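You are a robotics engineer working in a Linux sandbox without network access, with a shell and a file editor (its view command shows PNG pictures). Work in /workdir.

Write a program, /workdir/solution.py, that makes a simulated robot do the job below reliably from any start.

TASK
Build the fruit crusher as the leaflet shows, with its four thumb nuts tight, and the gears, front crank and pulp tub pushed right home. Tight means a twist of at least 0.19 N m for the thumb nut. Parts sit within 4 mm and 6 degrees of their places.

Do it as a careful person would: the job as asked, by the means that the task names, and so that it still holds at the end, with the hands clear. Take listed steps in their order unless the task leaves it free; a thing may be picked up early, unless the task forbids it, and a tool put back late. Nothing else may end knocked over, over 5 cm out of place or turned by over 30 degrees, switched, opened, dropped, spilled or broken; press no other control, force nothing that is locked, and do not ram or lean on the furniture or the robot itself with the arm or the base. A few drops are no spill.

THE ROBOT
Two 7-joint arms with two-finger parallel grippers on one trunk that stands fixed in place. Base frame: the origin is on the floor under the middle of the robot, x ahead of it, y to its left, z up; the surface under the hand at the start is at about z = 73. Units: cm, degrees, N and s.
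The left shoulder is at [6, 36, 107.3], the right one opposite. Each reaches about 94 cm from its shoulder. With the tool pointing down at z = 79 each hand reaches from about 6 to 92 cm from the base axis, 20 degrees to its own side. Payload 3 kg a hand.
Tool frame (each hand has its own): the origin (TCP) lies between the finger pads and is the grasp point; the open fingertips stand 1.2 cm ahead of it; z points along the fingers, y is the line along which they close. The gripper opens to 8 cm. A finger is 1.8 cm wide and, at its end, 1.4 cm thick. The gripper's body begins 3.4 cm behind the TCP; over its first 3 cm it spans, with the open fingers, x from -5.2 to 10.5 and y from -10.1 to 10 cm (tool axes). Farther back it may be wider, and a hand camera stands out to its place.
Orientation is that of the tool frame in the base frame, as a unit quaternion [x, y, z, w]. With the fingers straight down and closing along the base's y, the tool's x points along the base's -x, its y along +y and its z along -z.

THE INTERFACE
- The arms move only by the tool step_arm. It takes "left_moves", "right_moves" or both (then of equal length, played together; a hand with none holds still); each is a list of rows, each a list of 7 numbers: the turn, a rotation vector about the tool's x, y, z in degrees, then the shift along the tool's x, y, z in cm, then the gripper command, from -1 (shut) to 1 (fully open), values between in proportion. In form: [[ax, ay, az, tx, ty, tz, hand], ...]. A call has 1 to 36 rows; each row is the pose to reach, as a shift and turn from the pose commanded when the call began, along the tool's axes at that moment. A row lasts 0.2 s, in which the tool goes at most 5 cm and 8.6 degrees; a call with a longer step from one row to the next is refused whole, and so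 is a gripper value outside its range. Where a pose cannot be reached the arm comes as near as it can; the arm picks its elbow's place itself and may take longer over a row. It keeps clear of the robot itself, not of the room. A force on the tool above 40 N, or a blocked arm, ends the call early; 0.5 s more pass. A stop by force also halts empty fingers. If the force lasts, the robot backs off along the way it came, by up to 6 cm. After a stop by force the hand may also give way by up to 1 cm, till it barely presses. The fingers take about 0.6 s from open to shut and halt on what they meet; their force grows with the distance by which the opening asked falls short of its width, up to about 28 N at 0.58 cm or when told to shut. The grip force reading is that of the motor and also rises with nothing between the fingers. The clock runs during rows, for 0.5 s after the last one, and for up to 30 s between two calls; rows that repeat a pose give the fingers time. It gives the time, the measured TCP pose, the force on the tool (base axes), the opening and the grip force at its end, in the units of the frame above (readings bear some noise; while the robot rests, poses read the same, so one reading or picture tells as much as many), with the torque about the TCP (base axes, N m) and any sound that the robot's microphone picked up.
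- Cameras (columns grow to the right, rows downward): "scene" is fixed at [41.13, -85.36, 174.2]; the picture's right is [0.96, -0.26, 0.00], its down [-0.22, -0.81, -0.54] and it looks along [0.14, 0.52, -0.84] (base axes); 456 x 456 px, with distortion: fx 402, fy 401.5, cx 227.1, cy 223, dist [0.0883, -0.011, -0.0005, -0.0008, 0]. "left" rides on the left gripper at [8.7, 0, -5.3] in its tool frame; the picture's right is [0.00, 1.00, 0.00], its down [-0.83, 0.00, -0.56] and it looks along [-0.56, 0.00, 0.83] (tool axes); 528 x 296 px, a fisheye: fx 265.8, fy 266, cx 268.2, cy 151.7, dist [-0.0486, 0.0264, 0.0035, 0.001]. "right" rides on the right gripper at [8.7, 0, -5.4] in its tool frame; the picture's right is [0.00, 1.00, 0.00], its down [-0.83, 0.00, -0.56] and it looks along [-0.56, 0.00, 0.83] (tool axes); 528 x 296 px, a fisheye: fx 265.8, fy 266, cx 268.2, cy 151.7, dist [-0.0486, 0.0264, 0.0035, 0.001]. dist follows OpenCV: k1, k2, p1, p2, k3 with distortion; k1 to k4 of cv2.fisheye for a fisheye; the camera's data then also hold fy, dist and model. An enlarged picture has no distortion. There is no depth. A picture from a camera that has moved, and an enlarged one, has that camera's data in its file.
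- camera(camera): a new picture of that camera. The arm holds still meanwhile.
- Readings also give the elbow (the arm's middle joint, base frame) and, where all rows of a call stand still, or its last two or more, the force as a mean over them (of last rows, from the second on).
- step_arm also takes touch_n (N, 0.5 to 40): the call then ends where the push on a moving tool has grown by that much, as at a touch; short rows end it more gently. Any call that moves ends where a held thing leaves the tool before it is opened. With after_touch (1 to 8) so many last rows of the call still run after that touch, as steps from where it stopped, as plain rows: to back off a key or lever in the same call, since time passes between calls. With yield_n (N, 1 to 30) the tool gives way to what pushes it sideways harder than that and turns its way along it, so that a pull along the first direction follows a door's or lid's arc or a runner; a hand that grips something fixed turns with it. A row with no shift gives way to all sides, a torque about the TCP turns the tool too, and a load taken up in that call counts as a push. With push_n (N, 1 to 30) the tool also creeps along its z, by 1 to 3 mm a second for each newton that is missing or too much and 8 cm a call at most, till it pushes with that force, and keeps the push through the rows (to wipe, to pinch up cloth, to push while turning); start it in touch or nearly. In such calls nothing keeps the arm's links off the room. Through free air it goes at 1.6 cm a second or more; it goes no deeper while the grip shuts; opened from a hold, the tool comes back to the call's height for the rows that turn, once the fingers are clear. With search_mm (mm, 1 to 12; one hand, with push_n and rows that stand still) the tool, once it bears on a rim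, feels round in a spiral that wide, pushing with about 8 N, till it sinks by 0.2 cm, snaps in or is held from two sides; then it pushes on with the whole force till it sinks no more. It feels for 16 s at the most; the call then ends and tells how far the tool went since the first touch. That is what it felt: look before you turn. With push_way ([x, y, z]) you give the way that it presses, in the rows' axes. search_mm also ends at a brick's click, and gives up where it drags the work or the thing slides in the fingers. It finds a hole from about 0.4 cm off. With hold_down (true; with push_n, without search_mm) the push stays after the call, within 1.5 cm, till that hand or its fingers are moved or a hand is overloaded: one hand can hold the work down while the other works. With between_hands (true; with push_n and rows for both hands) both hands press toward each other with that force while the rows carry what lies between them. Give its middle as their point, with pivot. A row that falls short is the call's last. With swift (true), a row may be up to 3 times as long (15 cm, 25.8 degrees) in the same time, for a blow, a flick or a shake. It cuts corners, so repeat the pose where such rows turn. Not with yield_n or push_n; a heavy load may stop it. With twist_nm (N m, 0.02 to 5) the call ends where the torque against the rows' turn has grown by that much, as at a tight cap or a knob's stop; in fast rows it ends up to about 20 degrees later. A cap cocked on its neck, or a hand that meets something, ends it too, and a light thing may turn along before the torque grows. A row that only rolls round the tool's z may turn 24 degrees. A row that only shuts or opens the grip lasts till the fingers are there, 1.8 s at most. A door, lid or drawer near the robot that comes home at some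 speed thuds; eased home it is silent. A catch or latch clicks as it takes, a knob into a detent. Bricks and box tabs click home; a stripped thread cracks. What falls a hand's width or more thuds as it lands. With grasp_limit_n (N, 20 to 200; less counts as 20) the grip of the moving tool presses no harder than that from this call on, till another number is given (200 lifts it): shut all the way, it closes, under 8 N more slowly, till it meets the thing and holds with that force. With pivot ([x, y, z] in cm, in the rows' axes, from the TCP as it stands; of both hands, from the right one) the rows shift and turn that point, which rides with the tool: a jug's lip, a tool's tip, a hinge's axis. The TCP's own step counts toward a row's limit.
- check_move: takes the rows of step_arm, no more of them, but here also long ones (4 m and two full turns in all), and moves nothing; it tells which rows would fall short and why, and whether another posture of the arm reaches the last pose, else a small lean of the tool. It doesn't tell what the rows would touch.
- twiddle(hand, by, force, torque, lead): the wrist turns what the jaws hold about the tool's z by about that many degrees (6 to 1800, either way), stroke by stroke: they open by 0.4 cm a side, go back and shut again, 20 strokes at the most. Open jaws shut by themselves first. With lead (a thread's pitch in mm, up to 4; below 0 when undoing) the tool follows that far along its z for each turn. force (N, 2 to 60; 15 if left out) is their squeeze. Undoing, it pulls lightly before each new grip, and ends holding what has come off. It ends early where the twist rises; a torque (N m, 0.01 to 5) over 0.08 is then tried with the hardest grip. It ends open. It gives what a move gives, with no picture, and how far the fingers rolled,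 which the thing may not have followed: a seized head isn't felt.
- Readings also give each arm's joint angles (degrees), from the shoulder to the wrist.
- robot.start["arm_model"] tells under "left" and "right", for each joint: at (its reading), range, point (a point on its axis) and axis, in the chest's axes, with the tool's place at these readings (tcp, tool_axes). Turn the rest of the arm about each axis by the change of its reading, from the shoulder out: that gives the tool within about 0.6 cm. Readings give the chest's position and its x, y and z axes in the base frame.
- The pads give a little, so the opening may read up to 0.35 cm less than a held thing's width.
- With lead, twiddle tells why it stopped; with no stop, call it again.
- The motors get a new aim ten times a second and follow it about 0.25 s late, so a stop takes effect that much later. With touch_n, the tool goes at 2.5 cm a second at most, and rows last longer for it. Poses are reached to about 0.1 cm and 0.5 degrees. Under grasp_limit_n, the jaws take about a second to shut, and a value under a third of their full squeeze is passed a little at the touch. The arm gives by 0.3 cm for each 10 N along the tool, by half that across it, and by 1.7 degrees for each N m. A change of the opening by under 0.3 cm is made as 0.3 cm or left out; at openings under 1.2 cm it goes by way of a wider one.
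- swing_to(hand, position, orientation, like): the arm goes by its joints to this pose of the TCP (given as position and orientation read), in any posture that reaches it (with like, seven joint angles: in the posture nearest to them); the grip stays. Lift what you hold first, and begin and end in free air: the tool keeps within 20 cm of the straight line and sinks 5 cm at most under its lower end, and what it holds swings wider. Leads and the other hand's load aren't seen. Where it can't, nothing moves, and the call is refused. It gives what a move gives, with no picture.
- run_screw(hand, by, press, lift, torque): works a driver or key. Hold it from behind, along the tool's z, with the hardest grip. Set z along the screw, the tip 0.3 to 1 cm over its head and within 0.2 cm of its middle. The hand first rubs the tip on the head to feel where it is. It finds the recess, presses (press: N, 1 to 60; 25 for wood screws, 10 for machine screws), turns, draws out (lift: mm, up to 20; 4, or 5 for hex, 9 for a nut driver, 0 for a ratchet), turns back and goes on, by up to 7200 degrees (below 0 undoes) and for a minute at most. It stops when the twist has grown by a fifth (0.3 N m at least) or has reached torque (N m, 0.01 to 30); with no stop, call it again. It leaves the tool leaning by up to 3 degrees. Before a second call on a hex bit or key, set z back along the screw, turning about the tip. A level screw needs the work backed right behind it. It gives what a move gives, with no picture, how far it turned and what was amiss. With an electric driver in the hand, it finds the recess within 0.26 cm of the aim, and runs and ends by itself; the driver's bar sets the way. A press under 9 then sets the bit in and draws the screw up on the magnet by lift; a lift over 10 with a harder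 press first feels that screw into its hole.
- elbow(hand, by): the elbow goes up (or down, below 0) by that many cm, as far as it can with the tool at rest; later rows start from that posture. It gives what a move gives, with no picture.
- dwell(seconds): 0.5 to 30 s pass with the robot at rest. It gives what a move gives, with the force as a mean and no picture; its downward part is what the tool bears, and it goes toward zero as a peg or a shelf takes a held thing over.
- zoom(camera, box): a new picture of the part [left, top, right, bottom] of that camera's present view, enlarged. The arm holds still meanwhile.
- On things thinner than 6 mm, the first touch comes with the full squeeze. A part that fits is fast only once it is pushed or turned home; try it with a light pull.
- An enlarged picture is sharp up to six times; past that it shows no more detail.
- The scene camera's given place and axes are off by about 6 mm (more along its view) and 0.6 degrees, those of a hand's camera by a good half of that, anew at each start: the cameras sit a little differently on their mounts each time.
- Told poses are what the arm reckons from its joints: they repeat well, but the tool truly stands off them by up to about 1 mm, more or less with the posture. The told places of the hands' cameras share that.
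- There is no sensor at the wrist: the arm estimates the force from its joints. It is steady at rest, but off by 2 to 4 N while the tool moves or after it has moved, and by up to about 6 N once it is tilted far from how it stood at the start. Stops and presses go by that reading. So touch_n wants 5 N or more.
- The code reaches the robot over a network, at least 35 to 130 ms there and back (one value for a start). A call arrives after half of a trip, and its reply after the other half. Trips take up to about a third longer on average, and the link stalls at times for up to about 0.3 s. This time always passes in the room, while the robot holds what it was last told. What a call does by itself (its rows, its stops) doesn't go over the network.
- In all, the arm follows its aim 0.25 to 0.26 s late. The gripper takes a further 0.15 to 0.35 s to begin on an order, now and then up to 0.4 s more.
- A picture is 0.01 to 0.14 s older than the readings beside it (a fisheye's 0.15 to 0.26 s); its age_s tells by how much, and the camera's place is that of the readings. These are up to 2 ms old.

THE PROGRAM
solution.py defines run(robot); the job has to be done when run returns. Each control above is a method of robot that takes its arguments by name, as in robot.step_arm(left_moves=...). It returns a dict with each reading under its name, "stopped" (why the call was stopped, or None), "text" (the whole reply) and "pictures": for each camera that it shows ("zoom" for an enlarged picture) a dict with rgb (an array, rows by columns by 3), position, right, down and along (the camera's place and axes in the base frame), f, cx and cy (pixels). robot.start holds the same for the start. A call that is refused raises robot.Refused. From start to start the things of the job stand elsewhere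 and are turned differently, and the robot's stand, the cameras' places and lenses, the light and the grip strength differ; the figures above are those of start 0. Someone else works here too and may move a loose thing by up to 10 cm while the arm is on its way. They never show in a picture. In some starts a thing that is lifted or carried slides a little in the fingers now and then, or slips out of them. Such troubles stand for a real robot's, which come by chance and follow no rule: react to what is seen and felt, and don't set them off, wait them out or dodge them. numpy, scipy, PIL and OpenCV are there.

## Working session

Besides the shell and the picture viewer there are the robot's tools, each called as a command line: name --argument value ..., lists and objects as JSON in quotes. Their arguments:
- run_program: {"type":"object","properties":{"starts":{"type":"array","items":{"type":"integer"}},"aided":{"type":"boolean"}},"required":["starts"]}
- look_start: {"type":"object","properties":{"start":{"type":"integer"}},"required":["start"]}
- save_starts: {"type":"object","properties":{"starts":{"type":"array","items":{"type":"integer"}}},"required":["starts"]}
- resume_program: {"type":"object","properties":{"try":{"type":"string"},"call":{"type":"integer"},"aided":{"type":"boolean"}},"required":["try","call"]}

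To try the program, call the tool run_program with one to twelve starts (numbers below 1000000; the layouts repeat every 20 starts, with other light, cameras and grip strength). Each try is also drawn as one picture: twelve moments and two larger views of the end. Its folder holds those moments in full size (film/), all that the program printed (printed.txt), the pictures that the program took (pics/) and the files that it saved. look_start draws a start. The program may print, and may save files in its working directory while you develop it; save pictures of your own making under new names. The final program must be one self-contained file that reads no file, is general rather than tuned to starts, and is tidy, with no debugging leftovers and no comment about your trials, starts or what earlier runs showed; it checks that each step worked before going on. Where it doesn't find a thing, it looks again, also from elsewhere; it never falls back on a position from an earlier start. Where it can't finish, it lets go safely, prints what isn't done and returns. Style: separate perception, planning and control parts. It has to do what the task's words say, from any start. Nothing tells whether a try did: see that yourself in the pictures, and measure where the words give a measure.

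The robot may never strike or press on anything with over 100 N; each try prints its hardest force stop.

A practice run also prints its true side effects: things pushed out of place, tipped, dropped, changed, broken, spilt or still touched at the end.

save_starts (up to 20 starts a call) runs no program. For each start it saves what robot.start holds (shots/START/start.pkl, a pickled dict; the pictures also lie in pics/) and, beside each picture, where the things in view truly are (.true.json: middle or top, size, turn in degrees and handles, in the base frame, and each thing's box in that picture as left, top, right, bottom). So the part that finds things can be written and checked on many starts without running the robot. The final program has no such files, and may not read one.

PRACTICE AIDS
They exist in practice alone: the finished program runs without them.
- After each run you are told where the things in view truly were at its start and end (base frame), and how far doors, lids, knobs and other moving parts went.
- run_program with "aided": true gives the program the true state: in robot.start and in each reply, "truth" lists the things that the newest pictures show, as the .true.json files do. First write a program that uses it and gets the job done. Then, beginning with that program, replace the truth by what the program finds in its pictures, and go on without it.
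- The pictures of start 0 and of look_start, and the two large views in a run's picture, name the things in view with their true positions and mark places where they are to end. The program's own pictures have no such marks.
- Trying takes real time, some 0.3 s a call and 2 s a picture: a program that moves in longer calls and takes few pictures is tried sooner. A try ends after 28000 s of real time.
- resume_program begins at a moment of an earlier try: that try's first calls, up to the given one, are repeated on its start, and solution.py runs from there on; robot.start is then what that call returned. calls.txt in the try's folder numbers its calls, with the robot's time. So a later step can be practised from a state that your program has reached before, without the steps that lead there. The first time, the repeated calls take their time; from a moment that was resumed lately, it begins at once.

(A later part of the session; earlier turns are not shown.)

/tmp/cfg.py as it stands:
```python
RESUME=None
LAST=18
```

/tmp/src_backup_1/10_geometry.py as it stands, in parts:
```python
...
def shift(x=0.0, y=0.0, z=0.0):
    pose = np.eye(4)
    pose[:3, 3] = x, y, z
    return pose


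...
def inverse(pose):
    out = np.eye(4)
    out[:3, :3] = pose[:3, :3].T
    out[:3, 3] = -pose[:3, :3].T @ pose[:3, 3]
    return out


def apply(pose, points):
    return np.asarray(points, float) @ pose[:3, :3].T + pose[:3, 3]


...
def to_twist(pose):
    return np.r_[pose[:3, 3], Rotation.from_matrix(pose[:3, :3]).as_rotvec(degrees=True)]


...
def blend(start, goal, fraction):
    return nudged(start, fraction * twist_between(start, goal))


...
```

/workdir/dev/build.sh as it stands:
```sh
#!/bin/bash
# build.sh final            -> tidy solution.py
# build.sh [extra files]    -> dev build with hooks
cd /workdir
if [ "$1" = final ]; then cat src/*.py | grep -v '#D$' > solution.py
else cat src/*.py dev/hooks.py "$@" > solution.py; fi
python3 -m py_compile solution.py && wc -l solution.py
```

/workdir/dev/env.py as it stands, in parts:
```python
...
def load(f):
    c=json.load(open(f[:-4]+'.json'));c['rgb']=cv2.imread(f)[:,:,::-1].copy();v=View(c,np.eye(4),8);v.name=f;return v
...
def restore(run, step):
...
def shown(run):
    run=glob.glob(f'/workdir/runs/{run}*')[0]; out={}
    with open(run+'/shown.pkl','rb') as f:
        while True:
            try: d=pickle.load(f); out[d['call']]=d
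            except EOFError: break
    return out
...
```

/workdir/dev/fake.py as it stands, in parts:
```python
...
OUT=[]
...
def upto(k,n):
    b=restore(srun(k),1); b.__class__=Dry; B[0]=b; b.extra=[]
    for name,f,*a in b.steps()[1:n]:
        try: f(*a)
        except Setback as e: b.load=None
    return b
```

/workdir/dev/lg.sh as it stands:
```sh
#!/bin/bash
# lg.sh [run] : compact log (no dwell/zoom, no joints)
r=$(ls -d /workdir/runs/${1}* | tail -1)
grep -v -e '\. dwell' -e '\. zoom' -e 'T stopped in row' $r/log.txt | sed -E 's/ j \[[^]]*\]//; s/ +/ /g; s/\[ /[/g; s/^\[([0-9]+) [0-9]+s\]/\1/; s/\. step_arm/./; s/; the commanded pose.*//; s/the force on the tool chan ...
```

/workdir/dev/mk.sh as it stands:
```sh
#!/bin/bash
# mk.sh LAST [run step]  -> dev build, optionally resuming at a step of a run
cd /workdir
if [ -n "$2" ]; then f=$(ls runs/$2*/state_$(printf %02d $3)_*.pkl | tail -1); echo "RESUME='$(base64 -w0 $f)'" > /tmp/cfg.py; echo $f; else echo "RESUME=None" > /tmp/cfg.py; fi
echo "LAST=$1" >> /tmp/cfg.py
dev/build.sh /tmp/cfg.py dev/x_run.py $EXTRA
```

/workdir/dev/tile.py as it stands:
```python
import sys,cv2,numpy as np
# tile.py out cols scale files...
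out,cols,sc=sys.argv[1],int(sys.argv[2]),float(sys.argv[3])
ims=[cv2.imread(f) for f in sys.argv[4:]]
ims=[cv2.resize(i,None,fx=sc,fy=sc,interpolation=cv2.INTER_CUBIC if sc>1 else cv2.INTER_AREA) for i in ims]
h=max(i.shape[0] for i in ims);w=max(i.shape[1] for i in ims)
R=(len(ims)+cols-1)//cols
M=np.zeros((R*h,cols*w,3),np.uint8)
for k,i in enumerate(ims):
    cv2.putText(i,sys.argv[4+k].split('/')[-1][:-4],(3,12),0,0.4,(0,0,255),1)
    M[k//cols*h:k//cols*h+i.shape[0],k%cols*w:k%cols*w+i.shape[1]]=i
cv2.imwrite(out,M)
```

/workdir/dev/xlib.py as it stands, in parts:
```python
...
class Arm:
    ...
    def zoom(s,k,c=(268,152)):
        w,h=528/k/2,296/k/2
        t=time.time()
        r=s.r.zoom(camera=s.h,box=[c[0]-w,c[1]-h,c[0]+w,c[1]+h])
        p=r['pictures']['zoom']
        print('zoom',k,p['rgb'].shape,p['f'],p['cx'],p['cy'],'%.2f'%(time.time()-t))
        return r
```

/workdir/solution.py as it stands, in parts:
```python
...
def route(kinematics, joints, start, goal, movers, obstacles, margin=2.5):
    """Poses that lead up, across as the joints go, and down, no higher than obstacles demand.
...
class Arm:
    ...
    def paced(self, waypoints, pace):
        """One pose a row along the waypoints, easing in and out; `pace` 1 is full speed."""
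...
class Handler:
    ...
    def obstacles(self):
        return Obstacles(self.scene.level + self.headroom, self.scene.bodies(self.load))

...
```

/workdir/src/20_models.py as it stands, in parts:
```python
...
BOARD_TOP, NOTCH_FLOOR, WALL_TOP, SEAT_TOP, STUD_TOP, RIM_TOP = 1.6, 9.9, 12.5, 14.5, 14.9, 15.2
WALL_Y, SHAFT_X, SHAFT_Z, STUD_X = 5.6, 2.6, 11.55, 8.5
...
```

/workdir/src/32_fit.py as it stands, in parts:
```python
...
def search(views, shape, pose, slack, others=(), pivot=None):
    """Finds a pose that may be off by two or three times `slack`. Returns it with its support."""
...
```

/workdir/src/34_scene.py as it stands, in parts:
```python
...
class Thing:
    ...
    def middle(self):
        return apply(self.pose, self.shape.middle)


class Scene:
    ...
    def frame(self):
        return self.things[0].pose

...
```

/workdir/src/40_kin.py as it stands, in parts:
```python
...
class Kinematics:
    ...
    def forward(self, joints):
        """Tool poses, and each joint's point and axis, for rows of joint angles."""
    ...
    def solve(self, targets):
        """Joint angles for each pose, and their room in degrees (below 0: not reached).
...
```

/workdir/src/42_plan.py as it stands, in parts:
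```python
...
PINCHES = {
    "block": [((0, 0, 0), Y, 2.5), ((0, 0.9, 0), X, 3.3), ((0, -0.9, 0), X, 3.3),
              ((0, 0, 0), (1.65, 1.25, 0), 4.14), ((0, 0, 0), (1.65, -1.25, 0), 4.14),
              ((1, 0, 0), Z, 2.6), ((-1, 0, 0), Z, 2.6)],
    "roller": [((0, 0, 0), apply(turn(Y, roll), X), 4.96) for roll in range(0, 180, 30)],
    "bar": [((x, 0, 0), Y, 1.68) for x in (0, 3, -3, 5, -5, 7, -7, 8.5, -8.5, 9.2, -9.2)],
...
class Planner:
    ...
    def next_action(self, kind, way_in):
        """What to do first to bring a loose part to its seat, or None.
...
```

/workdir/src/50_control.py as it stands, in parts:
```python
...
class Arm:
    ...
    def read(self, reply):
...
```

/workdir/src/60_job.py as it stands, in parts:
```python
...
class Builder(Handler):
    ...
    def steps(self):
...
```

```bash
cd /workdir; dev/lg.sh 033_start164 200 | grep -v -E 'T head pan|T stops' | awk '/^331 /,/===== 9 /' | head -12; grep -E '^\[31[2-8] ' runs/033_start162/log.txt | cut -c1-420; cat src/40_kin.py; python3 dev/tile.py /tmp/a.png 2 1 runs/033_start164/o0333.jpg runs/033_start162/o0314.jpg
```

```text
331 . r 8 [0. 0. 0. 0. 0. -7.5 -0.38] p [57.43 -20.44 95.81] F [0.9 1.4 1.4] w 2.46 g 0.0 
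333 frame [-0.01 -0.05 -0.02 0.21 -0.05 -0. ] 0.737
333 inspect bar [0.01 -5.6 12.69 -0.17 2.2 -0.55] 0.888
333 SETBACK right keeper bar the bar doesn't sit right
334 SETBACK right keeper bar no bar can be brought to its place
335 SETBACK right keeper bar no bar can be brought to its place
336 SETBACK right keeper bar no bar can be brought to its place
337 SETBACK right keeper bar no bar can be brought to its place
338 . r 19 [-0.67 0.52 60. 37.41 -55.78 -15.13 -0.38] p [19.94 -75.9 111.86] F [1.4 -0.6 -1.1] w 2.46 g 0.0 
[312 750s]   . step_arm l 7 [-0.   -0.   -0.    0.6   0.03 -4.96 -1.  ]  p [ 28.51 -19.32  79.61] F [ 0.1  1.2 -2.3] M [-0.08  0.12 -0.11] w 1.68 g 37.4 j [ 60  36   9 111 -14  40 -19] 
[312 750s]     T head pan, tilt: [-4.1, 54.4]
[313 751s]   . dwell r 0  {'seconds': 0.5} p [ 19.86 -75.99 111.55] F [ 0.6  0.  -0.5] M [ 0.04  0.14 -0.01] w 1.68 g 0.1 j [-39 -27 -28 136 -13  69   0] 
[313 751s]     T head pan, tilt: [-4.1, 54.4]
[314 752s]   . zoom l 
[314 753s] load bar [  0.05  -0.     0.32   1.14 -14.6    0.09] 0.918
[315 758s]   . step_arm l 15 [-13.56  10.12  27.47  17.72  -0.31 -13.99  -1.  ]  p [30.08 -3.48 95.6 ] F [-0.2  0.  -1.5] M [ 0.19 -0.03 -0.01] w 1.64 g 37.0 j [ 53  -3  11 140 -27  48 -42] 
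[315 758s]     T head pan, tilt: [-4.1, 54.4]
[316 761s]   . step_arm l 14 [ -2.59   0.48  24.05   1.21 -14.01  17.66  -1.  ]  p [24.78  8.57 92.26] F [ 1.3  1.5 -1.5] M [-0.25  0.2   0.14] w 1.68 g 36.6 j [ 57 -22   6 167 -32  38 -62] stopped in row 9 (left hand): the force on the tool passed its limit at 84 N (the readings are from after the stop); the commanded pose is now the measured one
[316 761s]     T head pan, tilt: [-4.1, 54.4] | stops so far: 1, the hardest at 84 N | stopped in row 9 (left hand): the force on the tool passed its limit at 84 N (the readings are from after the stop); the commanded pose is now the measured one
[316 761s] SETBACK right keeper bar the left arm fell short stopped in row 9 (left hand): the force on the tool passed its limit at 84 N (the readings are from after the stop); the commanded pose is now the measured one
[317 763s]   . dwell r 0  {'seconds': 1} p [ 19.86 -76.   111.56] F [ 1.2  0.8 -1.6] M [0.05 0.1  0.03] w 1.68 g 0.1 j [-39 -27 -28 136 -13  69   0] 
[317 763s]     T head pan, tilt: [-4.1, 54.4] | stops so far: 1, the hardest at 84 N
[318 770s]   . step_arm l 18 [ 19.43   1.61 -49.41 -14.74  25.92   8.48  -1.  ]  p [ 28.45 -19.55  79.87] F [0.5 0.3 2.9] M [0.27 0.18 0.18] w 1.68 g 37.5 j [ 54  43  20  97 -27  64 -10] 
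[318 770s]     T head pan, tilt: [-4.1, 54.4] | stops so far: 1, the hardest at 84 N


# ======================================================================================
# Planning
# ======================================================================================

FOREARM_RADIUS = 5.5


class Kinematics:
    """One arm's joints, for telling beforehand which poses it reaches with room to spare."""

    def __init__(self, model, chest):
        self.at = np.array(model["at"], float)
        self.low, self.high = np.array(model["range"], float).T
        self.points = apply(chest, model["point"])
        self.axes = unit(np.array(model["axis"]) @ chest[:3, :3].T)
        tool = shift(*model["tcp"])
        tool[:3, :3] = Rotation.from_matrix(np.array(model["tool_axes"]).T).as_matrix()
        self.tool = chest @ tool
        self.shoulder = self.points[0]

    def forward(self, joints):
        """Tool poses, and each joint's point and axis, for rows of joint angles."""
        chain = np.tile(np.eye(4), (len(joints), 1, 1))
        points, axes = [], []
        for point, axis, angles in zip(self.points, self.axes, np.radians(joints - self.at).T):
            points.append(chain[:, :3, :3] @ point + chain[:, :3, 3])
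            axes.append(chain[:, :3, :3] @ axis)
            link = np.tile(np.eye(4), (len(joints), 1, 1))
            link[:, :3, :3] = Rotation.from_rotvec(np.outer(angles, axis)).as_matrix()
            link[:, :3, 3] = point - link[:, :3, :3] @ point
            chain = chain @ link
        return chain @ self.tool, np.stack(points, 1), np.stack(axes, 1)

    def forearm(self, joints):
        """For rows of joint angles, the middles of balls of FOREARM_RADIUS that cover the forearm."""
        _, points, axes = self.forward(joints)
        back = unit(points[:, 3] - points[:, 5])
        return np.stack([points[:, 5] + along * back + aside * axes[:, 5]
                         for along in (0, 7, 14, 21) for aside in (-5, 0, 5)], axis=1)

    def bearing(self, point):
        return heading(np.asarray(point)[:2] - self.shoulder[:2])

    def _descend(self, joints, targets, ease, low, high):
        """Moves the joints toward the targets within limits. Tells which have arrived."""
        for _ in range(22):
            poses, points, axes = self.forward(joints)
            spin = Rotation.from_matrix(targets[:, :3, :3] @ poses[:, :3, :3].transpose(0, 2, 1))
            error = np.c_[(targets[:, :3, 3] - poses[:, :3, 3]) / 30, spin.as_rotvec()][..., None]
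            levers = np.cross(axes, poses[:, None, :3, 3] - points) / 30
            jacobian = np.concatenate([levers, axes], axis=2)
            free = ease * np.where((joints > low) & (joints < high), 1, 0.05)
            jacobian = jacobian * free[..., None]
            damping = 0.001 + 0.02 * np.abs(error).max(axis=1, keepdims=True)
            normal = jacobian.transpose(0, 2, 1) @ jacobian + damping * np.eye(6)
            step = np.degrees(jacobian @ np.linalg.solve(normal, error))[..., 0] * free
            step *= np.minimum(1, 20 / (np.abs(step).max(axis=1, keepdims=True) + 1e-9))
            joints = np.clip(joints + step, low, high)
        return joints, np.abs(error).max(axis=(1, 2)) < 0.006

    def _room(self, joints):
        room = np.minimum(joints - self.low, self.high - joints)
        room[:, 2] = 40 - np.abs(joints[:, 2]) / 2
        room[:, 3] = np.minimum(3 * room[:, 3], joints[:, 3] - 33)
        room[:, 4] -= 50
        room[:, 6] -= 15
        return room.min(axis=1)

    def solve(self, targets):
        """Joint angles for each pose, and their room in degrees (below 0: not reached).

        The elbow stays up, unless swinging it aside spares the wrist its limits.
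        """
        targets = np.array(targets)
        joints = np.tile([0, 10, 0, 115, 0, 60, 0.0], (len(targets), 1))
        wrists = targets[:, :3, 3] - 20 * targets[:, :3, 2]
        joints[:, 0] = self.axes[0, 2] * heading((wrists - self.shoulder).T)
        poses, _, axes = self.forward(joints)
        rest = Rotation.from_matrix(targets[:, :3, :3] @ poses[:, :3, :3].transpose(0, 2, 1))
        joints[:, 6] = np.einsum("ij,ij->i", rest.as_rotvec(degrees=True), axes[:, 6])
        spin_freely = np.eye(7)[6] * 360
        joints, arrived = self._descend(joints, targets, np.array([1, 1, 0.1, 1, 1, 1, 1]),
                                        self.low - spin_freely, self.high + spin_freely)
        middle = (self.low[6] + self.high[6]) / 2
        joints[:, 6] = middle + wrap(joints[:, 6] - middle)
        room = np.where(arrived, self._room(joints), -99)
        cramped = np.flatnonzero(arrived & (room < 6) & (joints[:, 3] > 90))
        if len(cramped):
            margin = np.array([10, 10, 0, 3, 70, 10, 25])
            swung, arrived = self._descend(joints[cramped], targets[cramped], np.ones(7),
                                           self.low + margin, self.high - margin)
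            better = arrived & (self._room(swung) > 6)
            joints[cramped[better]], room[cramped[better]] = swung[better], 6
        return joints, room


def bounds(shape, pose):
    corners = apply(pose, shape.corners)
    return corners.min(axis=0), corners.max(axis=0)


class Obstacles:
    """The table and what stands on it, as (shape, pose) pairs."""

    def __init__(self, level, bodies):
        self.level = level
        self.bodies = [(shape, pose, *bounds(shape, pose), apply(pose, shape.points))
                       for shape, pose in bodies]

    def forearm_room(self, forearms):
        """For each row of balls that cover a forearm, its distance from the obstacles."""
        balls = forearms.reshape(-1, 3)
        least = np.full(len(balls), FOREARM_RADIUS + 10)
        for shape, pose, low, high, _ in self.bodies:
            to_bounds = np.linalg.norm(balls - np.clip(balls, low, high), axis=1)
            near = to_bounds < least
            if near.any():
                to_shape = np.maximum(shape.distance(apply(inverse(pose), balls[near])), to_bounds[near])
                least[near] = np.minimum(least[near], to_shape)
        return least.reshape(len(forearms), -1).min(axis=1) - FOREARM_RADIUS

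    def clearance(self, movers, enough=3.0, table=True):
        """The least distance of the moving bodies from the obstacles, up to `enough`."""
        least = enough
        for shape, pose in movers:
            low, high = bounds(shape, pose)
            if table:
                least = min(least, low[2] - self.level)
            own = apply(pose, shape.points)
            for other, place, other_low, other_high, points in self.bodies:
                margin = max(least, 0)
                start = np.maximum(low, other_low) - margin
                end = np.minimum(high, other_high) + margin
                if (start > end).any():
                    continue
                for solid, at, probes in ((other, place, own), (shape, pose, points)):
                    probes = probes[((probes > start) & (probes < end)).all(axis=1)]
                    if len(probes):
                        least = min(least, solid.distance(apply(inverse(at), probes)).min())
        return least


def route(kinematics, joints, start, goal, movers, obstacles, margin=2.5):
    """Poses that lead up, across as the joints go, and down, no higher than obstacles demand.

    `movers` gives the hand's bodies, with its load, at a tool pose.
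    """
    final = kinematics.solve([goal])[0][0]
    count = 2 + int(max(gap(start, goal)[0] / 2.5, np.abs(final - joints)[3:].max() / 10))
    fractions = np.linspace(0, 1, count)
    swing = kinematics.forward(np.linspace(joints, final, count))[0]
    first, last = twist_between(swing[0], start), twist_between(swing[-1], goal)
    across = [nudged(pose, first + part * (last - first)) for pose, part in zip(swing, fractions)]
    for pose, z in zip(across, np.linspace(start[2, 3], goal[2, 3], count)):
        pose[2, 3] = z

    def raised(pose):
        return shift(z=max(0, height - pose[2, 3])) @ pose

    height = min(start[2, 3], goal[2, 3])
    for pose in across:
        while obstacles.clearance(movers(raised(pose)), margin) < margin:
            height = max(height, pose[2, 3]) + 1
    return [raised(pose) for pose in across] + [goal]
```

View /tmp/a.png

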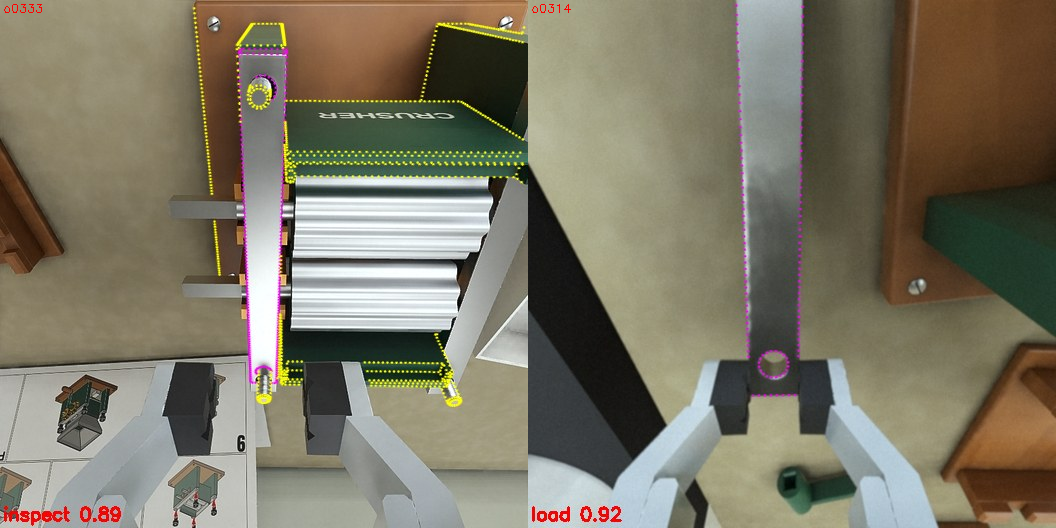

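```bash
cd /workdir && ls runs/033_start162/film; sed -n '314,318p' runs/033_start162/calls.txt; cat > /tmp/t5.py <<'EOF'
exec(open('/workdir/dev/env.py').read())
b=restore('033_start162',8); k=b.left.kinematics
print(np.c_[k.low,k.high].T)
J=np.array([[53,-3,11,140,-27,48,-42],[57,-22,6,167,-32,38,-62.]])
T,P,A=k.forward(J); print(T[:,:3,3].round(1),T[:,:3,2].round(2)); print(P.round(1))
print([(t.kind,t.middle.round(0).tolist()) for t in b.scene.things if not t.fitted])
sh=shown('033_start162')[314]; bar=sh['items'][0][1]
recs=[]
with open('/workdir/runs/033_start162/views.pkl','rb') as f:
    while True:
        try: recs.append(pickle.load(f))
        except EOFError: break
tool=[r for r in recs if r['call']==314][0]['tool']; grasp=inverse(tool)@bar
print('bar ends',apply(T[1]@grasp,[[9.7,0,0],[-9.7,0,0]]).round(1))
seat=shift(0,-WALL_Y,WALL_TOP+.5)
a=b.planner.next_action('bar',[b.scene.frame@p for p in [shift(z=4.5) @ seat, shift(z=1.4) @ seat]])
for g in (a.grip.pose,inverse(grasp)):
    t=[p@g for p in a.goal]; t=[shift(z=18)@t[0],shift(z=10)@t[0]]+t; print(t[-1][:3,3].round(1),t[-1][:3,2].round(2),*k.solve(t))
EOF
python3 /tmp/t5.py; cat runs/*/log.txt | grep -E 'step_arm' | sed -E 's/.* j \[ *([-0-9]+) +([-0-9]+) +([-0-9]+) +([-0-9]+) .*/\4/' | awk '$1>145' | sort -n | uniq -c | tr '\n' ' '
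```

```text
00_0s.png
01_47s.png
02_100s.png
03_205s.png
04_326s.png
05_503s.png
06_694s.png
07_964s.png
08_1265s.png
09_1656s.png
10_2078s.png
11_2444s.png
314 601.2 s zoom
315 605.2 s step_arm
316 607.5 s step_arm
317 609.2 s dwell
318 614.0 s step_arm
[[-164.  -99. -164.    6. -164.  -33. -209.]
 [ 164.   99.  164.  174.  164.  179.  119.]]
[[30.3 -3.9 96.1]
 [24.4  8.4 92.4]] [[ 0.3   0.18 -0.94]
 [ 0.33  0.15 -0.93]]
[[[  6.   36.  107.3]
  [  6.   36.  107.3]
  [  5.   37.3 138.9]
  [  8.6  29.9 139.3]
  [ 22.9   1.1 116.8]
  [ 22.9   1.1 116.8]
  [ 27.4  -5.7 105.5]]

 [[  6.   36.  107.3]
  [  6.   36.  107.3]
  [ -0.4  45.9 136.6]
  [  3.   39.1 139.7]
  [ 17.1  14.  112.9]
  [ 17.1  14.  112.9]
  [ 21.1   6.9 101.7]]]
[('leaflet', [70.0, -33.0, 86.0]), ('roller rack', [49.0, -33.0, 75.0]), ('gear rack', [42.0, -54.0, 74.0]), ('gear', [42.0, -51.0, 77.0]), ('gear', [41.0, -57.0, 77.0]), ('hopper', [49.0, 38.0, 77.0]), ('tub', [55.0, 11.0, 76.0]), ('bar', [30.0, -10.0, 73.0]), ('crank', [32.0, -39.0, 74.0]), ('nut', [25.0, 29.0, 75.0]), ('nut', [29.0, 5.0, 75.0]), ('nut', [26.0, 22.0, 75.0]), ('nut', [36.0, 6.0, 75.0])]
bar ends [[41.1 17.7 91.1]
 [24.2  8.2 91.2]]
[24.9  9.3 74.4] [ 0.11  0.06 -0.99] [[ 57.02076232 -29.0108467   -0.00377539 166.72850532 -10.39479616  42.38527276 -85.2652214 ]
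 [ 54.89870859 -13.04654792   0.01110158 169.13271448 -17.17345204  24.25035039 -79.36829326]
 [ 46.33652823  13.25677445  -0.63503972 161.14774396 -59.9776378    7.67034521 -44.60282699]
 [ 45.5825828   21.15337376  -1.59125579 155.56335705 -77.61301039   6.30357709 -28.4326774 ]] [21.81448405 14.60185656 38.55676813 36.38698961]
[24.8  9.2 74.7] [ 0.33  0.17 -0.93] [[ 62.97075891 -28.32352435  -0.01213798 166.03179373 -30.52039788  46.53774345 -64.91952231]
 [ 59.17057511 -12.42332681  -0.00808128 166.88987878 -44.18733725  31.84415211 -51.52974558]
 [ 54.59348989  12.06343668  -0.24685781 158.68915172 -75.41899611  22.06422862 -21.91822158]
 [ 54.30427911  19.19064784  -0.41030089 154.92945029 -84.12009913  21.32632533 -13.00969683]] [23.90461882 21.33036365 38.58100389 29.87990087]
      1 [84 176s]   REFUSED step_arm row 1 steps farther than a row can; nothing moved     181 146      87 147      82 148      71 149      56 150      35 151      50 152      46 153      40 154      52 155      69 156      41 157      52 158      36 159      53 160      46 161      63 162      45 163      36 164      28 165      55 166      29 167      23 168      18 169      22 170      17 171       2 172       2 174 
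```

View /workdir/runs/033_start162/film.png

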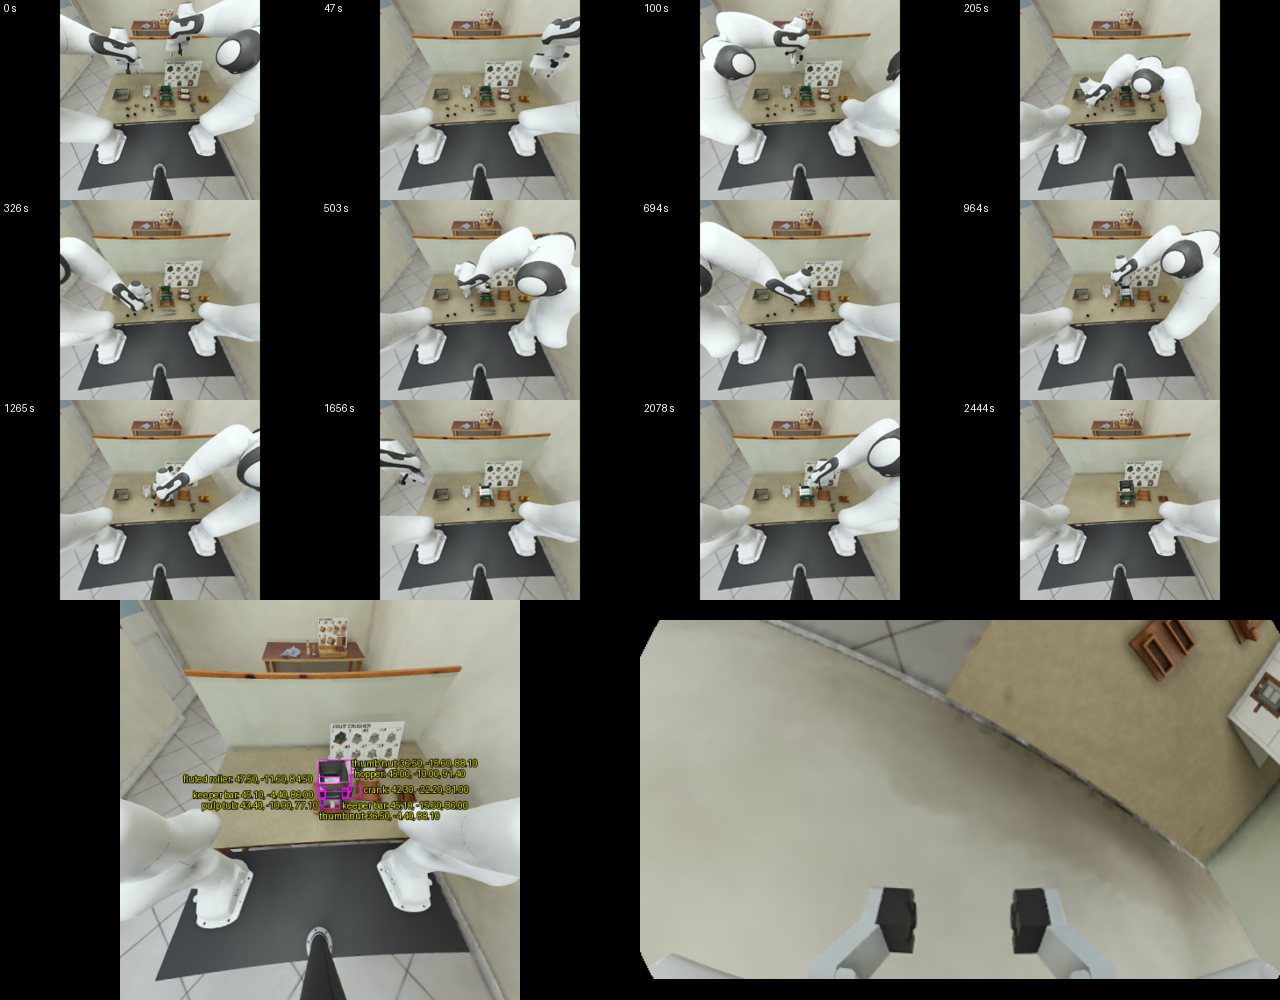

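```bash
cd /workdir && cat >> /tmp/t5.py <<'EOF'
arm=b.left; b.arm=arm; arm.tool=tool; arm.joints=np.array([60,36,9,111,-14,40,-19.]); arm.opening=1.68
b.load,b.grasp=a.thing,grasp
goal=a.goal[0]@inverse(grasp)
path=route(k,arm.joints,tool,goal,b.movers,b.obstacles())
poses=arm.paced(path,.6); parts=np.array_split(poses,-(-len(poses)//20))
arm.tool=parts[0][-1]; rows=arm.paced(parts[1],.6)+[parts[1][-1]]
print(len(parts),arm.tool[:3,3].round(2),len(rows))
J,r=k.solve(rows)
for p,j in zip(rows,J): print(p[:3,3].round(1),j.round())
open('/tmp/rows.py','w').write('ROWS=np.array(%r)\n'%np.array(rows).round(6).tolist())
EOF
python3 /tmp/t5.py | tail -16
cat > /tmp/exp.py <<'EOF'
np.set_printoptions(suppress=True, linewidth=200, precision=1)
def run(robot):
    S={}
    def rd(r,tag):
        T=shift(*r['left_position']); T[:3,:3]=Rotation.from_quat(r['left_orientation']).as_matrix(); S['T']=T
        print(tag,T[:3,3],np.array(r['left_force']),np.array(r['left_joint angles']).round(),(r['stopped'] or '')[:90])
    def play(poses,tag):
        rd(robot.step_arm(left_moves=[[*np.roll(to_twist(inverse(S['T'])@p),3).tolist(),-1] for p in poses]),tag)
    rd(robot.start,'start'); home=S['T']
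    for k,p in enumerate(ROWS[:11]):
        play([blend(S['T'],p,f) for f in (.33,.67,1,1)],f'slow {k+1}')
        if k in (7,8): robot.zoom(camera='scene',box=[60,20,260,220])
    for rep in range(2):
        for p in list(ROWS[:10][::-1])+[home]: 
            r=robot.step_arm(left_moves=[[*np.roll(to_twist(inverse(S['T'])@blend(S['T'],p,f)),3).tolist(),-1] for f in (.2,.4,.6,.8,1)])
            T=shift(*r['left_position']); T[:3,:3]=Rotation.from_quat(r['left_orientation']).as_matrix(); S['T']=T
        play(ROWS[:11],'fast')
EOF
cat src/10_geometry.py /tmp/rows.py /tmp/exp.py > solution.py
```

```text
 [ 54.30427911  19.19064784  -0.41030089 154.92945029 -84.12009913  21.32632533 -13.00969683]] [23.90461882 21.33036365 38.58100389 29.87990087]
2 [30.06 -3.48 95.6 ] 14
[29.8 -2.5 95.6] [ 64.  -4.  -0. 142. -29.  48. -43.]
[29.3 -0.5 95.6] [ 64.  -8.  -0. 146. -30.  47. -46.]
[28.4  2.1 95.6] [ 63. -12.  -0. 152. -32.  46. -50.]
[27.3  4.6 95.6] [ 63. -17.  -0. 157. -32.  46. -55.]
[26.   7.1 95.6] [ 63. -23.  -0. 162. -32.  46. -60.]
[24.8  9.2 95.2] [ 63. -27.  -0. 166. -31.  46. -64.]
[24.8  9.2 92.4] [ 62. -22.  -0. 167. -35.  40. -60.]
[24.8  9.2 89.6] [ 60. -17.  -0. 167. -40.  35. -55.]
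[24.8  9.2 86.7] [ 59. -10.  -0. 167. -47.  30. -49.]
[24.8  9.2 83.9] [ 57.  -3.  -0. 165. -55.  27. -41.]
[24.8  9.2 81.1] [ 56.   4.  -0. 162. -64.  24. -33.]
[24.8  9.2 78.8] [ 55.   9.  -0. 160. -72.  23. -25.]
[24.8  9.2 77.7] [ 55.  12.  -0. 159. -75.  22. -22.]
[24.8  9.2 77.7] [ 55.  12.  -0. 159. -75.  22. -22.]
```

resume_program --try "033_start162" --call 315

```text
start 162: the program ran to its end; ended at 664 s after 37 calls; force stops 1, the hardest at 64 N; side effects: gr keeper is still touched; picture: runs/034_start162/film.png
truly, at the start (base frame, cm): bearing block middle [36.8, 22.3, 74.3], turned 168.0 degrees; bearing block middle [33.6, 31.0, 74.3], turned 153.0 degrees; bearing block middle [32.6, 14.0, 74.3], turned 113.0 degrees; bearing block middle [46.3, 2.4, 74.3], turned 129.0 degrees; fluted roller middle [44.3, -34.2, 76.6], turned -10.0 degrees; gear middle [42.1, -51.2, 77.1], turned -10.0 degrees; keeper bar middle [24.5, -9.2, 73.5], turned -175.0 degrees; fluted roller middle [52.6, -35.6, 76.6], turned 170.0 degrees; gear middle [41.2, -56.5, 77.1], turned -10.0 degrees; keeper bar middle [29.7, -10.2, 73.5], turned -7.0 degrees; crank middle [31.6, -39.3, 74.1], turned 15.0 degrees; hopper middle [49.3, 38.4, 76.9], turned -178.0 degrees; pulp tub middle [54.6, 11.4, 75.5], turned -91.0 degrees; thumb nut middle [25.3, 28.9, 74.6], turned 177.0 degrees; thumb nut middle [26.2, 22.3, 74.6], turned 86.0 degrees; thumb nut middle [35.9, 5.8, 74.6], turned -10.0 degrees
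truly, at the end (base frame, cm): bearing block middle [42.4, -4.4, 84.2], turned 89.0 degrees; bearing block middle [47.6, -4.4, 84.2], turned 90.0 degrees; bearing block middle [47.6, -15.7, 84.2], turned 90.0 degrees; bearing block middle [42.3, -15.7, 84.2], turned 90.0 degrees; fluted roller middle [42.4, -11.8, 84.5], turned -1.0 degrees; gear middle [42.1, -51.2, 77.1], turned -10.0 degrees; keeper bar middle [45.1, -4.4, 86.0], turned -90.0 degrees; fluted roller middle [47.6, -11.6, 84.5], turned 0.0 degrees; gear middle [41.2, -56.5, 77.1], turned -10.0 degrees; keeper bar middle [32.0, 13.3, 77.0], turned -60.0 degrees; crank middle [31.6, -39.3, 74.1], turned 15.0 degrees; hopper middle [49.3, 38.4, 76.9], turned -178.0 degrees; pulp tub middle [54.6, 11.4, 75.5], turned -91.0 degrees; thumb nut middle [25.3, 28.9, 74.6], turned 177.0 degrees; thumb nut middle [26.2, 22.3, 74.6], turned 86.0 degrees; thumb nut middle [35.9, 5.8, 74.6], turned -10.0 degrees
start [30.1 -3.5 95.6] [-0.2  0.  -1.5] [ 53.  -3.  11. 140. -27.  48. -42.] 
slow 1 [29.8 -2.5 95.5] [ 0.8  0.8 -2.5] [ 53.  -4.  11. 142. -28.  48. -43.] 
slow 2 [29.3 -0.4 95.6] [ 0.7 -1.2 -1.3] [ 53.  -8.  10. 147. -28.  46. -47.] 
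slow 3 [28.5  2.1 95.6] [ 0.2 -1.  -2.1] [ 57. -12.   6. 152. -30.  45. -52.] 
slow 4 [27.3  4.5 95.7] [ 0.2  0.  -1.6] [ 57. -17.   6. 157. -30.  45. -57.] 
slow 5 [26.   7.1 95.5] [ 0.1 -0.9 -2.1] [ 58. -23.   5. 162. -29.  45. -61.] 
slow 6 [24.8  9.2 95.2] [ 1.4 -0.6 -2. ] [ 60. -28.   4. 166. -29.  45. -66.] 
slow 7 [24.8  9.2 92.5] [-1.7  1.2  3.7] [ 57. -23.   5. 167. -32.  39. -62.] 
slow 8 [24.5  8.5 92.2] [ 0.3 -1.  -1.8] [ 57. -22.   5. 167. -32.  38. -62.] stopped in row 3 (left hand): the force on the tool passed its limit at 64 N (the readings
slow 9 [24.7  9.2 86.8] [0.4 1.1 1.9] [ 51. -10.   8. 167. -45.  29. -50.] 
slow 10 [24.8  9.2 83.9] [-0.1  1.7  0.4] [ 48.  -3.   9. 165. -54.  26. -42.] 
slow 11 [24.8  9.2 81.1] [-1.1 -0.1  1.6] [ 47.   4.   8. 162. -65.  24. -32.] 
fast [24.9  9.2 81. ] [ 0.2  1.5 -0.9] [ 45.   4.  10. 162. -66.  24. -32.] 
fast [24.7  9.2 81.2] [ 0.5  1.7 -1.2] [ 44.   4.  12. 162. -64.  25. -33.]
```

```bash
cd /workdir && ls runs/034_start162/pics | tail -3; ls runs/034_start162/film; python3 dev/tile.py /tmp/a.png 2 1 $(ls runs/034_start162/pics/*_zoom.png | tail -2); grep -h -E 'passed its limit' runs/*/log.txt | grep step_arm | sed -E 's/.*step_arm (.).* p (\[[^]]*\]).* j (\[[^]]*\]).*limit at ([0-9]+).*/\1 \2 \3 \4/'
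```

```text
368_zoom.png
370_zoom.json
370_zoom.png
00_0s.png
01_21s.png
02_47s.png
03_81s.png
04_107s.png
05_171s.png
06_219s.png
07_275s.png
08_343s.png
09_453s.png
10_561s.png
11_664s.png
r [47.27 -6.4  75.17] [ 26  34  10 123 -18  39  -6] 40
r [ 51.18 -41.42  81.5 ] [-17  15   9 146  -8  20   0] 40
l [ 42.83 -10.03  79.23] [ 86  38 -34 125 -40   9 100] 40
l [ 38.53 -15.17  79.26] [ 73  35 -15 118 -55  22 113] 40
l [24.78  8.57 92.26] [ 57 -22   6 167 -32  38 -62] 84
```

View /tmp/a.png

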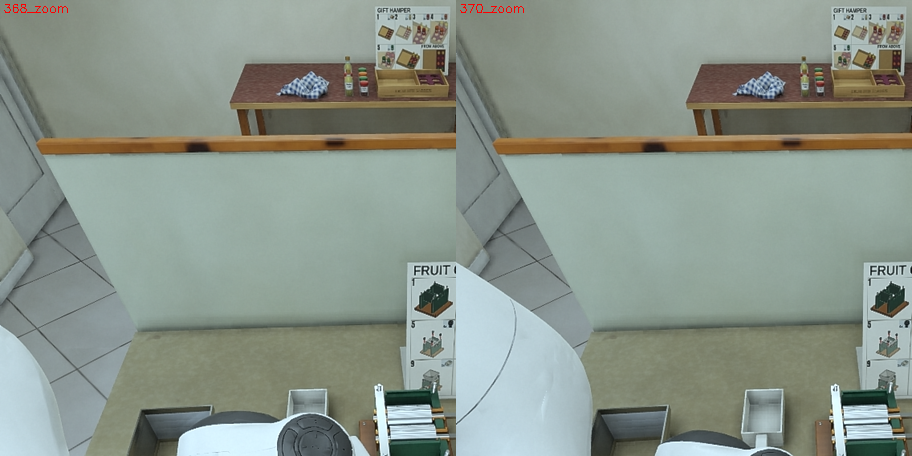

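View /workdir/runs/034_start162/film.png

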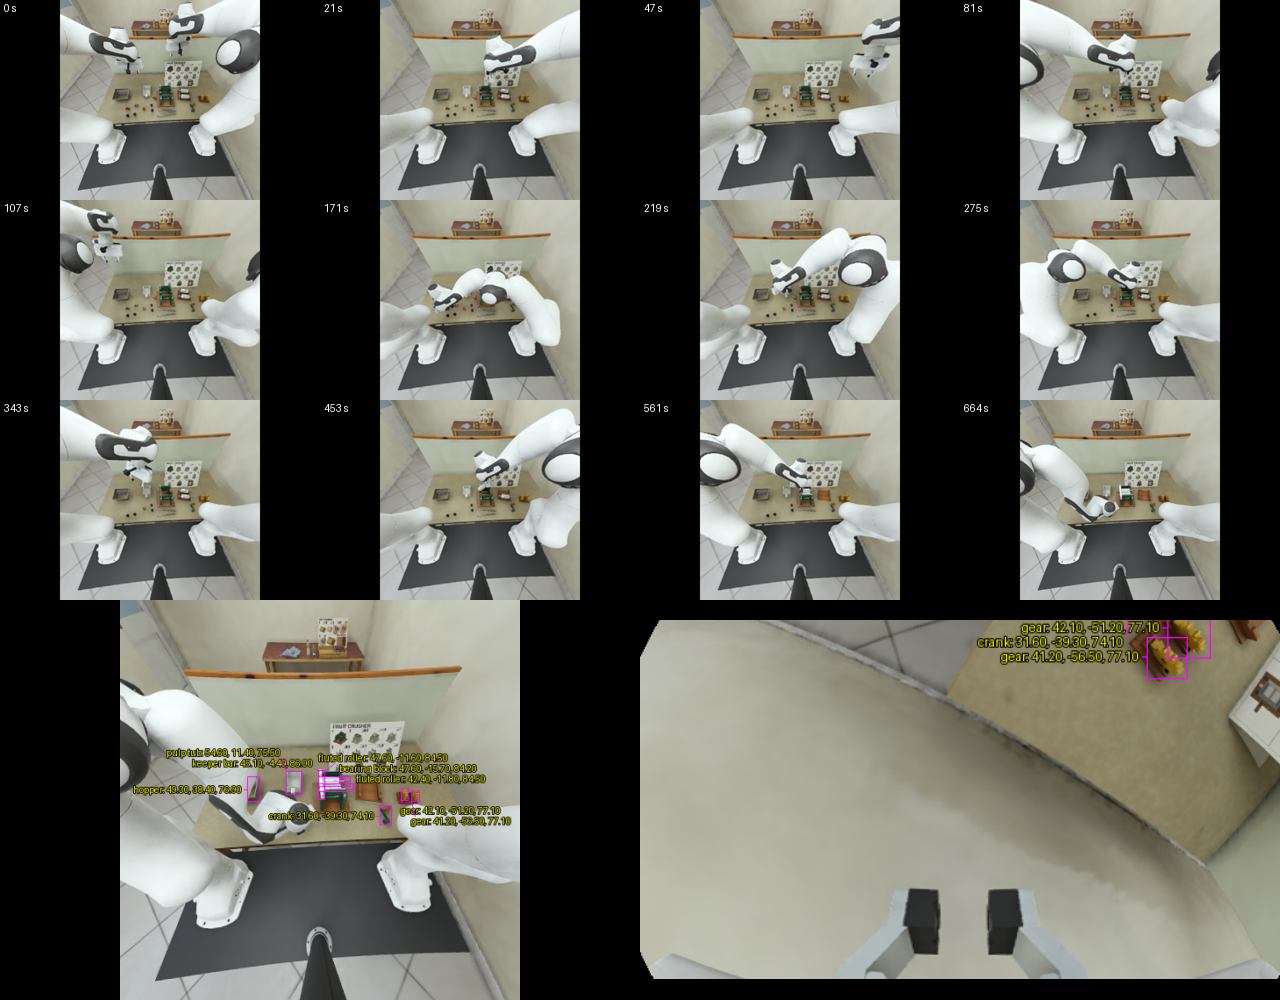

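```bash
cd /workdir && cat > /tmp/exp.py <<'EOF'
np.set_printoptions(suppress=True, linewidth=200, precision=2)
def run(robot):
    S={}
    def rd(r,tag):
        T=shift(*r['left_position']); T[:3,:3]=Rotation.from_quat(r['left_orientation']).as_matrix(); S['T']=T
        if tag: print(tag,T[:3,3],np.array(r['left_force']),np.array(r['left_moment']),np.array(r['left_joint angles']),r['left_gripper_width'],(r['stopped'] or '')[:70], [l for l in r['text'].split('\n') if 'sound' in l or 'reach' in l or 'itself' in l])
        return r
    def play(poses,tag,**o):
        return rd(robot.step_arm(left_moves=[[*np.roll(to_twist(inverse(S['T'])@p),3).tolist(),-1] for p in poses],**o),tag)
    rd(robot.start,'')
    for k,p in enumerate(ROWS[:7]):
        play([blend(S['T'],p,f) for f in (.33,.67,1,1)],'' if k<6 else 'slow 7')
    robot.camera(camera='scene'); robot.camera(camera='left')
    for f in np.arange(1,13)/12:
        r=play([blend(ROWS[6],ROWS[7],f)]*2,f'{f:.2f}',touch_n=10)
        if r['stopped'] or np.linalg.norm(r['left_force'])>12: break
    robot.camera(camera='scene'); robot.camera(camera='left')
EOF
cat src/10_geometry.py /tmp/rows.py /tmp/exp.py > solution.py
```

```text
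(no output)
```

resume_program --try "033_start162" --call 315

```text
start 162: the program ran to its end; ended at 617 s after 12 calls; force stops 0; side effects: gr keeper is still touched; picture: runs/035_start162/film.png
truly, at the start (base frame, cm): bearing block middle [36.8, 22.3, 74.3], turned 168.0 degrees; bearing block middle [33.6, 31.0, 74.3], turned 153.0 degrees; bearing block middle [32.6, 14.0, 74.3], turned 113.0 degrees; bearing block middle [46.3, 2.4, 74.3], turned 129.0 degrees; fluted roller middle [44.3, -34.2, 76.6], turned -10.0 degrees; gear middle [42.1, -51.2, 77.1], turned -10.0 degrees; keeper bar middle [24.5, -9.2, 73.5], turned -175.0 degrees; fluted roller middle [52.6, -35.6, 76.6], turned 170.0 degrees; gear middle [41.2, -56.5, 77.1], turned -10.0 degrees; keeper bar middle [29.7, -10.2, 73.5], turned -7.0 degrees; crank middle [31.6, -39.3, 74.1], turned 15.0 degrees; hopper middle [49.3, 38.4, 76.9], turned -178.0 degrees; pulp tub middle [54.6, 11.4, 75.5], turned -91.0 degrees; thumb nut middle [25.3, 28.9, 74.6], turned 177.0 degrees; thumb nut middle [26.2, 22.3, 74.6], turned 86.0 degrees; thumb nut middle [35.9, 5.8, 74.6], turned -10.0 degrees
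truly, at the end (base frame, cm): bearing block middle [42.4, -4.4, 84.2], turned 89.0 degrees; bearing block middle [47.6, -4.4, 84.2], turned 90.0 degrees; bearing block middle [47.6, -15.7, 84.2], turned 90.0 degrees; bearing block middle [42.3, -15.7, 84.2], turned 90.0 degrees; fluted roller middle [42.4, -11.8, 84.5], turned -1.0 degrees; gear middle [42.1, -51.2, 77.1], turned -10.0 degrees; keeper bar middle [45.1, -4.4, 86.0], turned -90.0 degrees; fluted roller middle [47.6, -11.6, 84.5], turned 0.0 degrees; gear middle [41.2, -56.5, 77.1], turned -10.0 degrees; keeper bar middle [26.7, 10.5, 82.4], turned -59.0 degrees; crank middle [31.6, -39.3, 74.1], turned 15.0 degrees; hopper middle [49.3, 38.4, 76.9], turned -178.0 degrees; pulp tub middle [54.6, 11.4, 75.5], turned -91.0 degrees; thumb nut middle [25.3, 28.9, 74.6], turned 177.0 degrees; thumb nut middle [26.2, 22.3, 74.6], turned 86.0 degrees; thumb nut middle [35.9, 5.8, 74.6], turned -10.0 degrees
slow 7 [24.75  9.15 92.55] [-2.6  1.2  6.1] [-0.03  0.1   0.03] [ 58.  -22.7   4.2 167.1 -32.   39.9 -62.3] 1.64  []
0.08 [24.68  9.11 92.52] [-3.2  0.8 13.7] [0.22 0.1  0.14] [ 57.8 -22.9   4.4 167.5 -32.7  39.  -61.9] 1.64  []
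```

```bash
cd /workdir && dev/mk.sh 18 >/dev/null; cat > /tmp/t6.py <<'EOF'
import glob,re,numpy as np
num=lambda s:np.array(re.findall(r'-?\d+\.?\d*',s),float)
for f in sorted(glob.glob('/workdir/runs/0[23]*/log.txt')):
    mid=None
    for l in open(f):
        if 'action Move' in l and ' bar ' in l: mid=num(re.search(r'bar (\[.*?\])',l)[1]); p=None; out=[]; kind=l.split()[-1]
        elif mid is not None and 'step_arm' in l:
            g=float(re.search(r' g ([\d.]+)',l)[1])
            if p is None and g>10: p=num(re.search(r' p (\[.*?\])',l)[1]); G=g
            elif p is not None and g<5:
                lev=np.linalg.norm((p-mid)[:2])
                if lev>3.2: print(f.split('/')[-2],kind,round(lev,1),G,out)
                mid=None
        elif mid is not None and 'load bar' in l: out.append(num(re.search(r'bar (\[.*?\])',l)[1])[4].item())
EOF
python3 /tmp/t6.py
cat > /tmp/t7.py <<'EOF'
__name__='x'
exec(open('/workdir/dev/fake.py').read())
PINCHES['bar']=[((x,0,0),Y,1.68) for x in eval(sys.argv[1])]
for k in map(int,sys.argv[2:]):
    b=upto(k,7); line=[]
    for name,f,*a in b.steps()[7:9]:
        OUT.clear()
        try: f(*a)
        except Setback as e: OUT.append(f'FAIL({e})'); b.load=None
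        line.append(','.join(OUT))
    print(k,line,flush=True)
EOF
(python3 /tmp/t7.py "0,3,-3,5,-5" 0 1 2 3 4 5 6 7 8 9 > /tmp/d1.txt & python3 /tmp/t7.py "0,3,-3,5,-5" 10 11 12 13 14 15 16 17 18 19 > /tmp/d2.txt; wait); cat /tmp/d1.txt /tmp/d2.txt
```

```text
027_start129 DETOUR 9.4 27.1 [-0.23]
027_start131 DETOUR 7.3 37.9 [-0.21]
027_start132 DETOUR 9.3 23.3 [-1.69]
029_start124 DETOUR 4.9 27.3 [-0.5]
030_start145 DETOUR 8.6 40.5 [-0.41]
030_start146 DETOUR 7.2 42.8 [-0.69]
030_start148 DETOUR 9.4 41.8 [-0.87]
030_start150 DETOUR 9.3 41.8 [-1.13]
030_start154 DETOUR 7.0 39.0 [0.4]
030_start155 DETOUR 9.2 29.7 [-0.11]
033_start162 DETOUR 9.2 37.3 [-14.6]
033_start162 DETOUR 9.2 36.3 []
033_start162 DETOUR 8.4 37.1 [-0.89]
033_start164 DETOUR 5.2 33.7 [-0.15]
033_start165 DETOUR 8.6 39.6 [0.28]
033_start167 DETOUR 8.4 43.2 [0.1]
033_start169 DETOUR 9.2 26.2 [0.42]
033_start171 DETOUR 7.0 39.9 [0.66]
033_start172 DETOUR 9.3 42.3 [0.38]
0 ['L-0.2', 'L3.1~,R3.3']
1 ['R4.3', 'R6.6']
2 ['L1.9', 'L1.9>,sL1.9,L2.5']
3 ['R1.9', 'L4.2']
4 ['R5.2', 'L3.4~,R3.5']
5 ['R3.5', 'R0.4>,sR0.4,R7.4']
6 ['R3.2', 'R6.4~,[unreach 1/21],[jump j5 112],R0.4,[unreach 1/15],[jump j5 106]']
7 ['L2.2', 'R4.6~,L2.6']
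8 ['R2.2', 'L0.4>,sL0.4,R2.4']
9 ['R0.6', 'FAIL(no bar can be brought to its place)']
10 ['L4.6', 'FAIL(no bar can be brought to its place)']
11 ['L2.1', 'L3.9~,R3.5']
12 ['R4.5', 'R2.2>,sR2.2,R7.6']
13 ['R6.4', 'R10.0,[jump j5 77],[jump j5 65]']
14 ['R4.4', 'R3.5~,L-0.1']
15 ['R3.3', 'FAIL(no bar can be brought to its place)']
16 ['R1.5', 'L4.7~,R1.7']
17 ['R5.7', 'FAIL(no bar can be brought to its place)']
18 ['L4.7', 'L0.8>,sL0.8,L6.2']
19 ['R4.1', 'R6.9']
```

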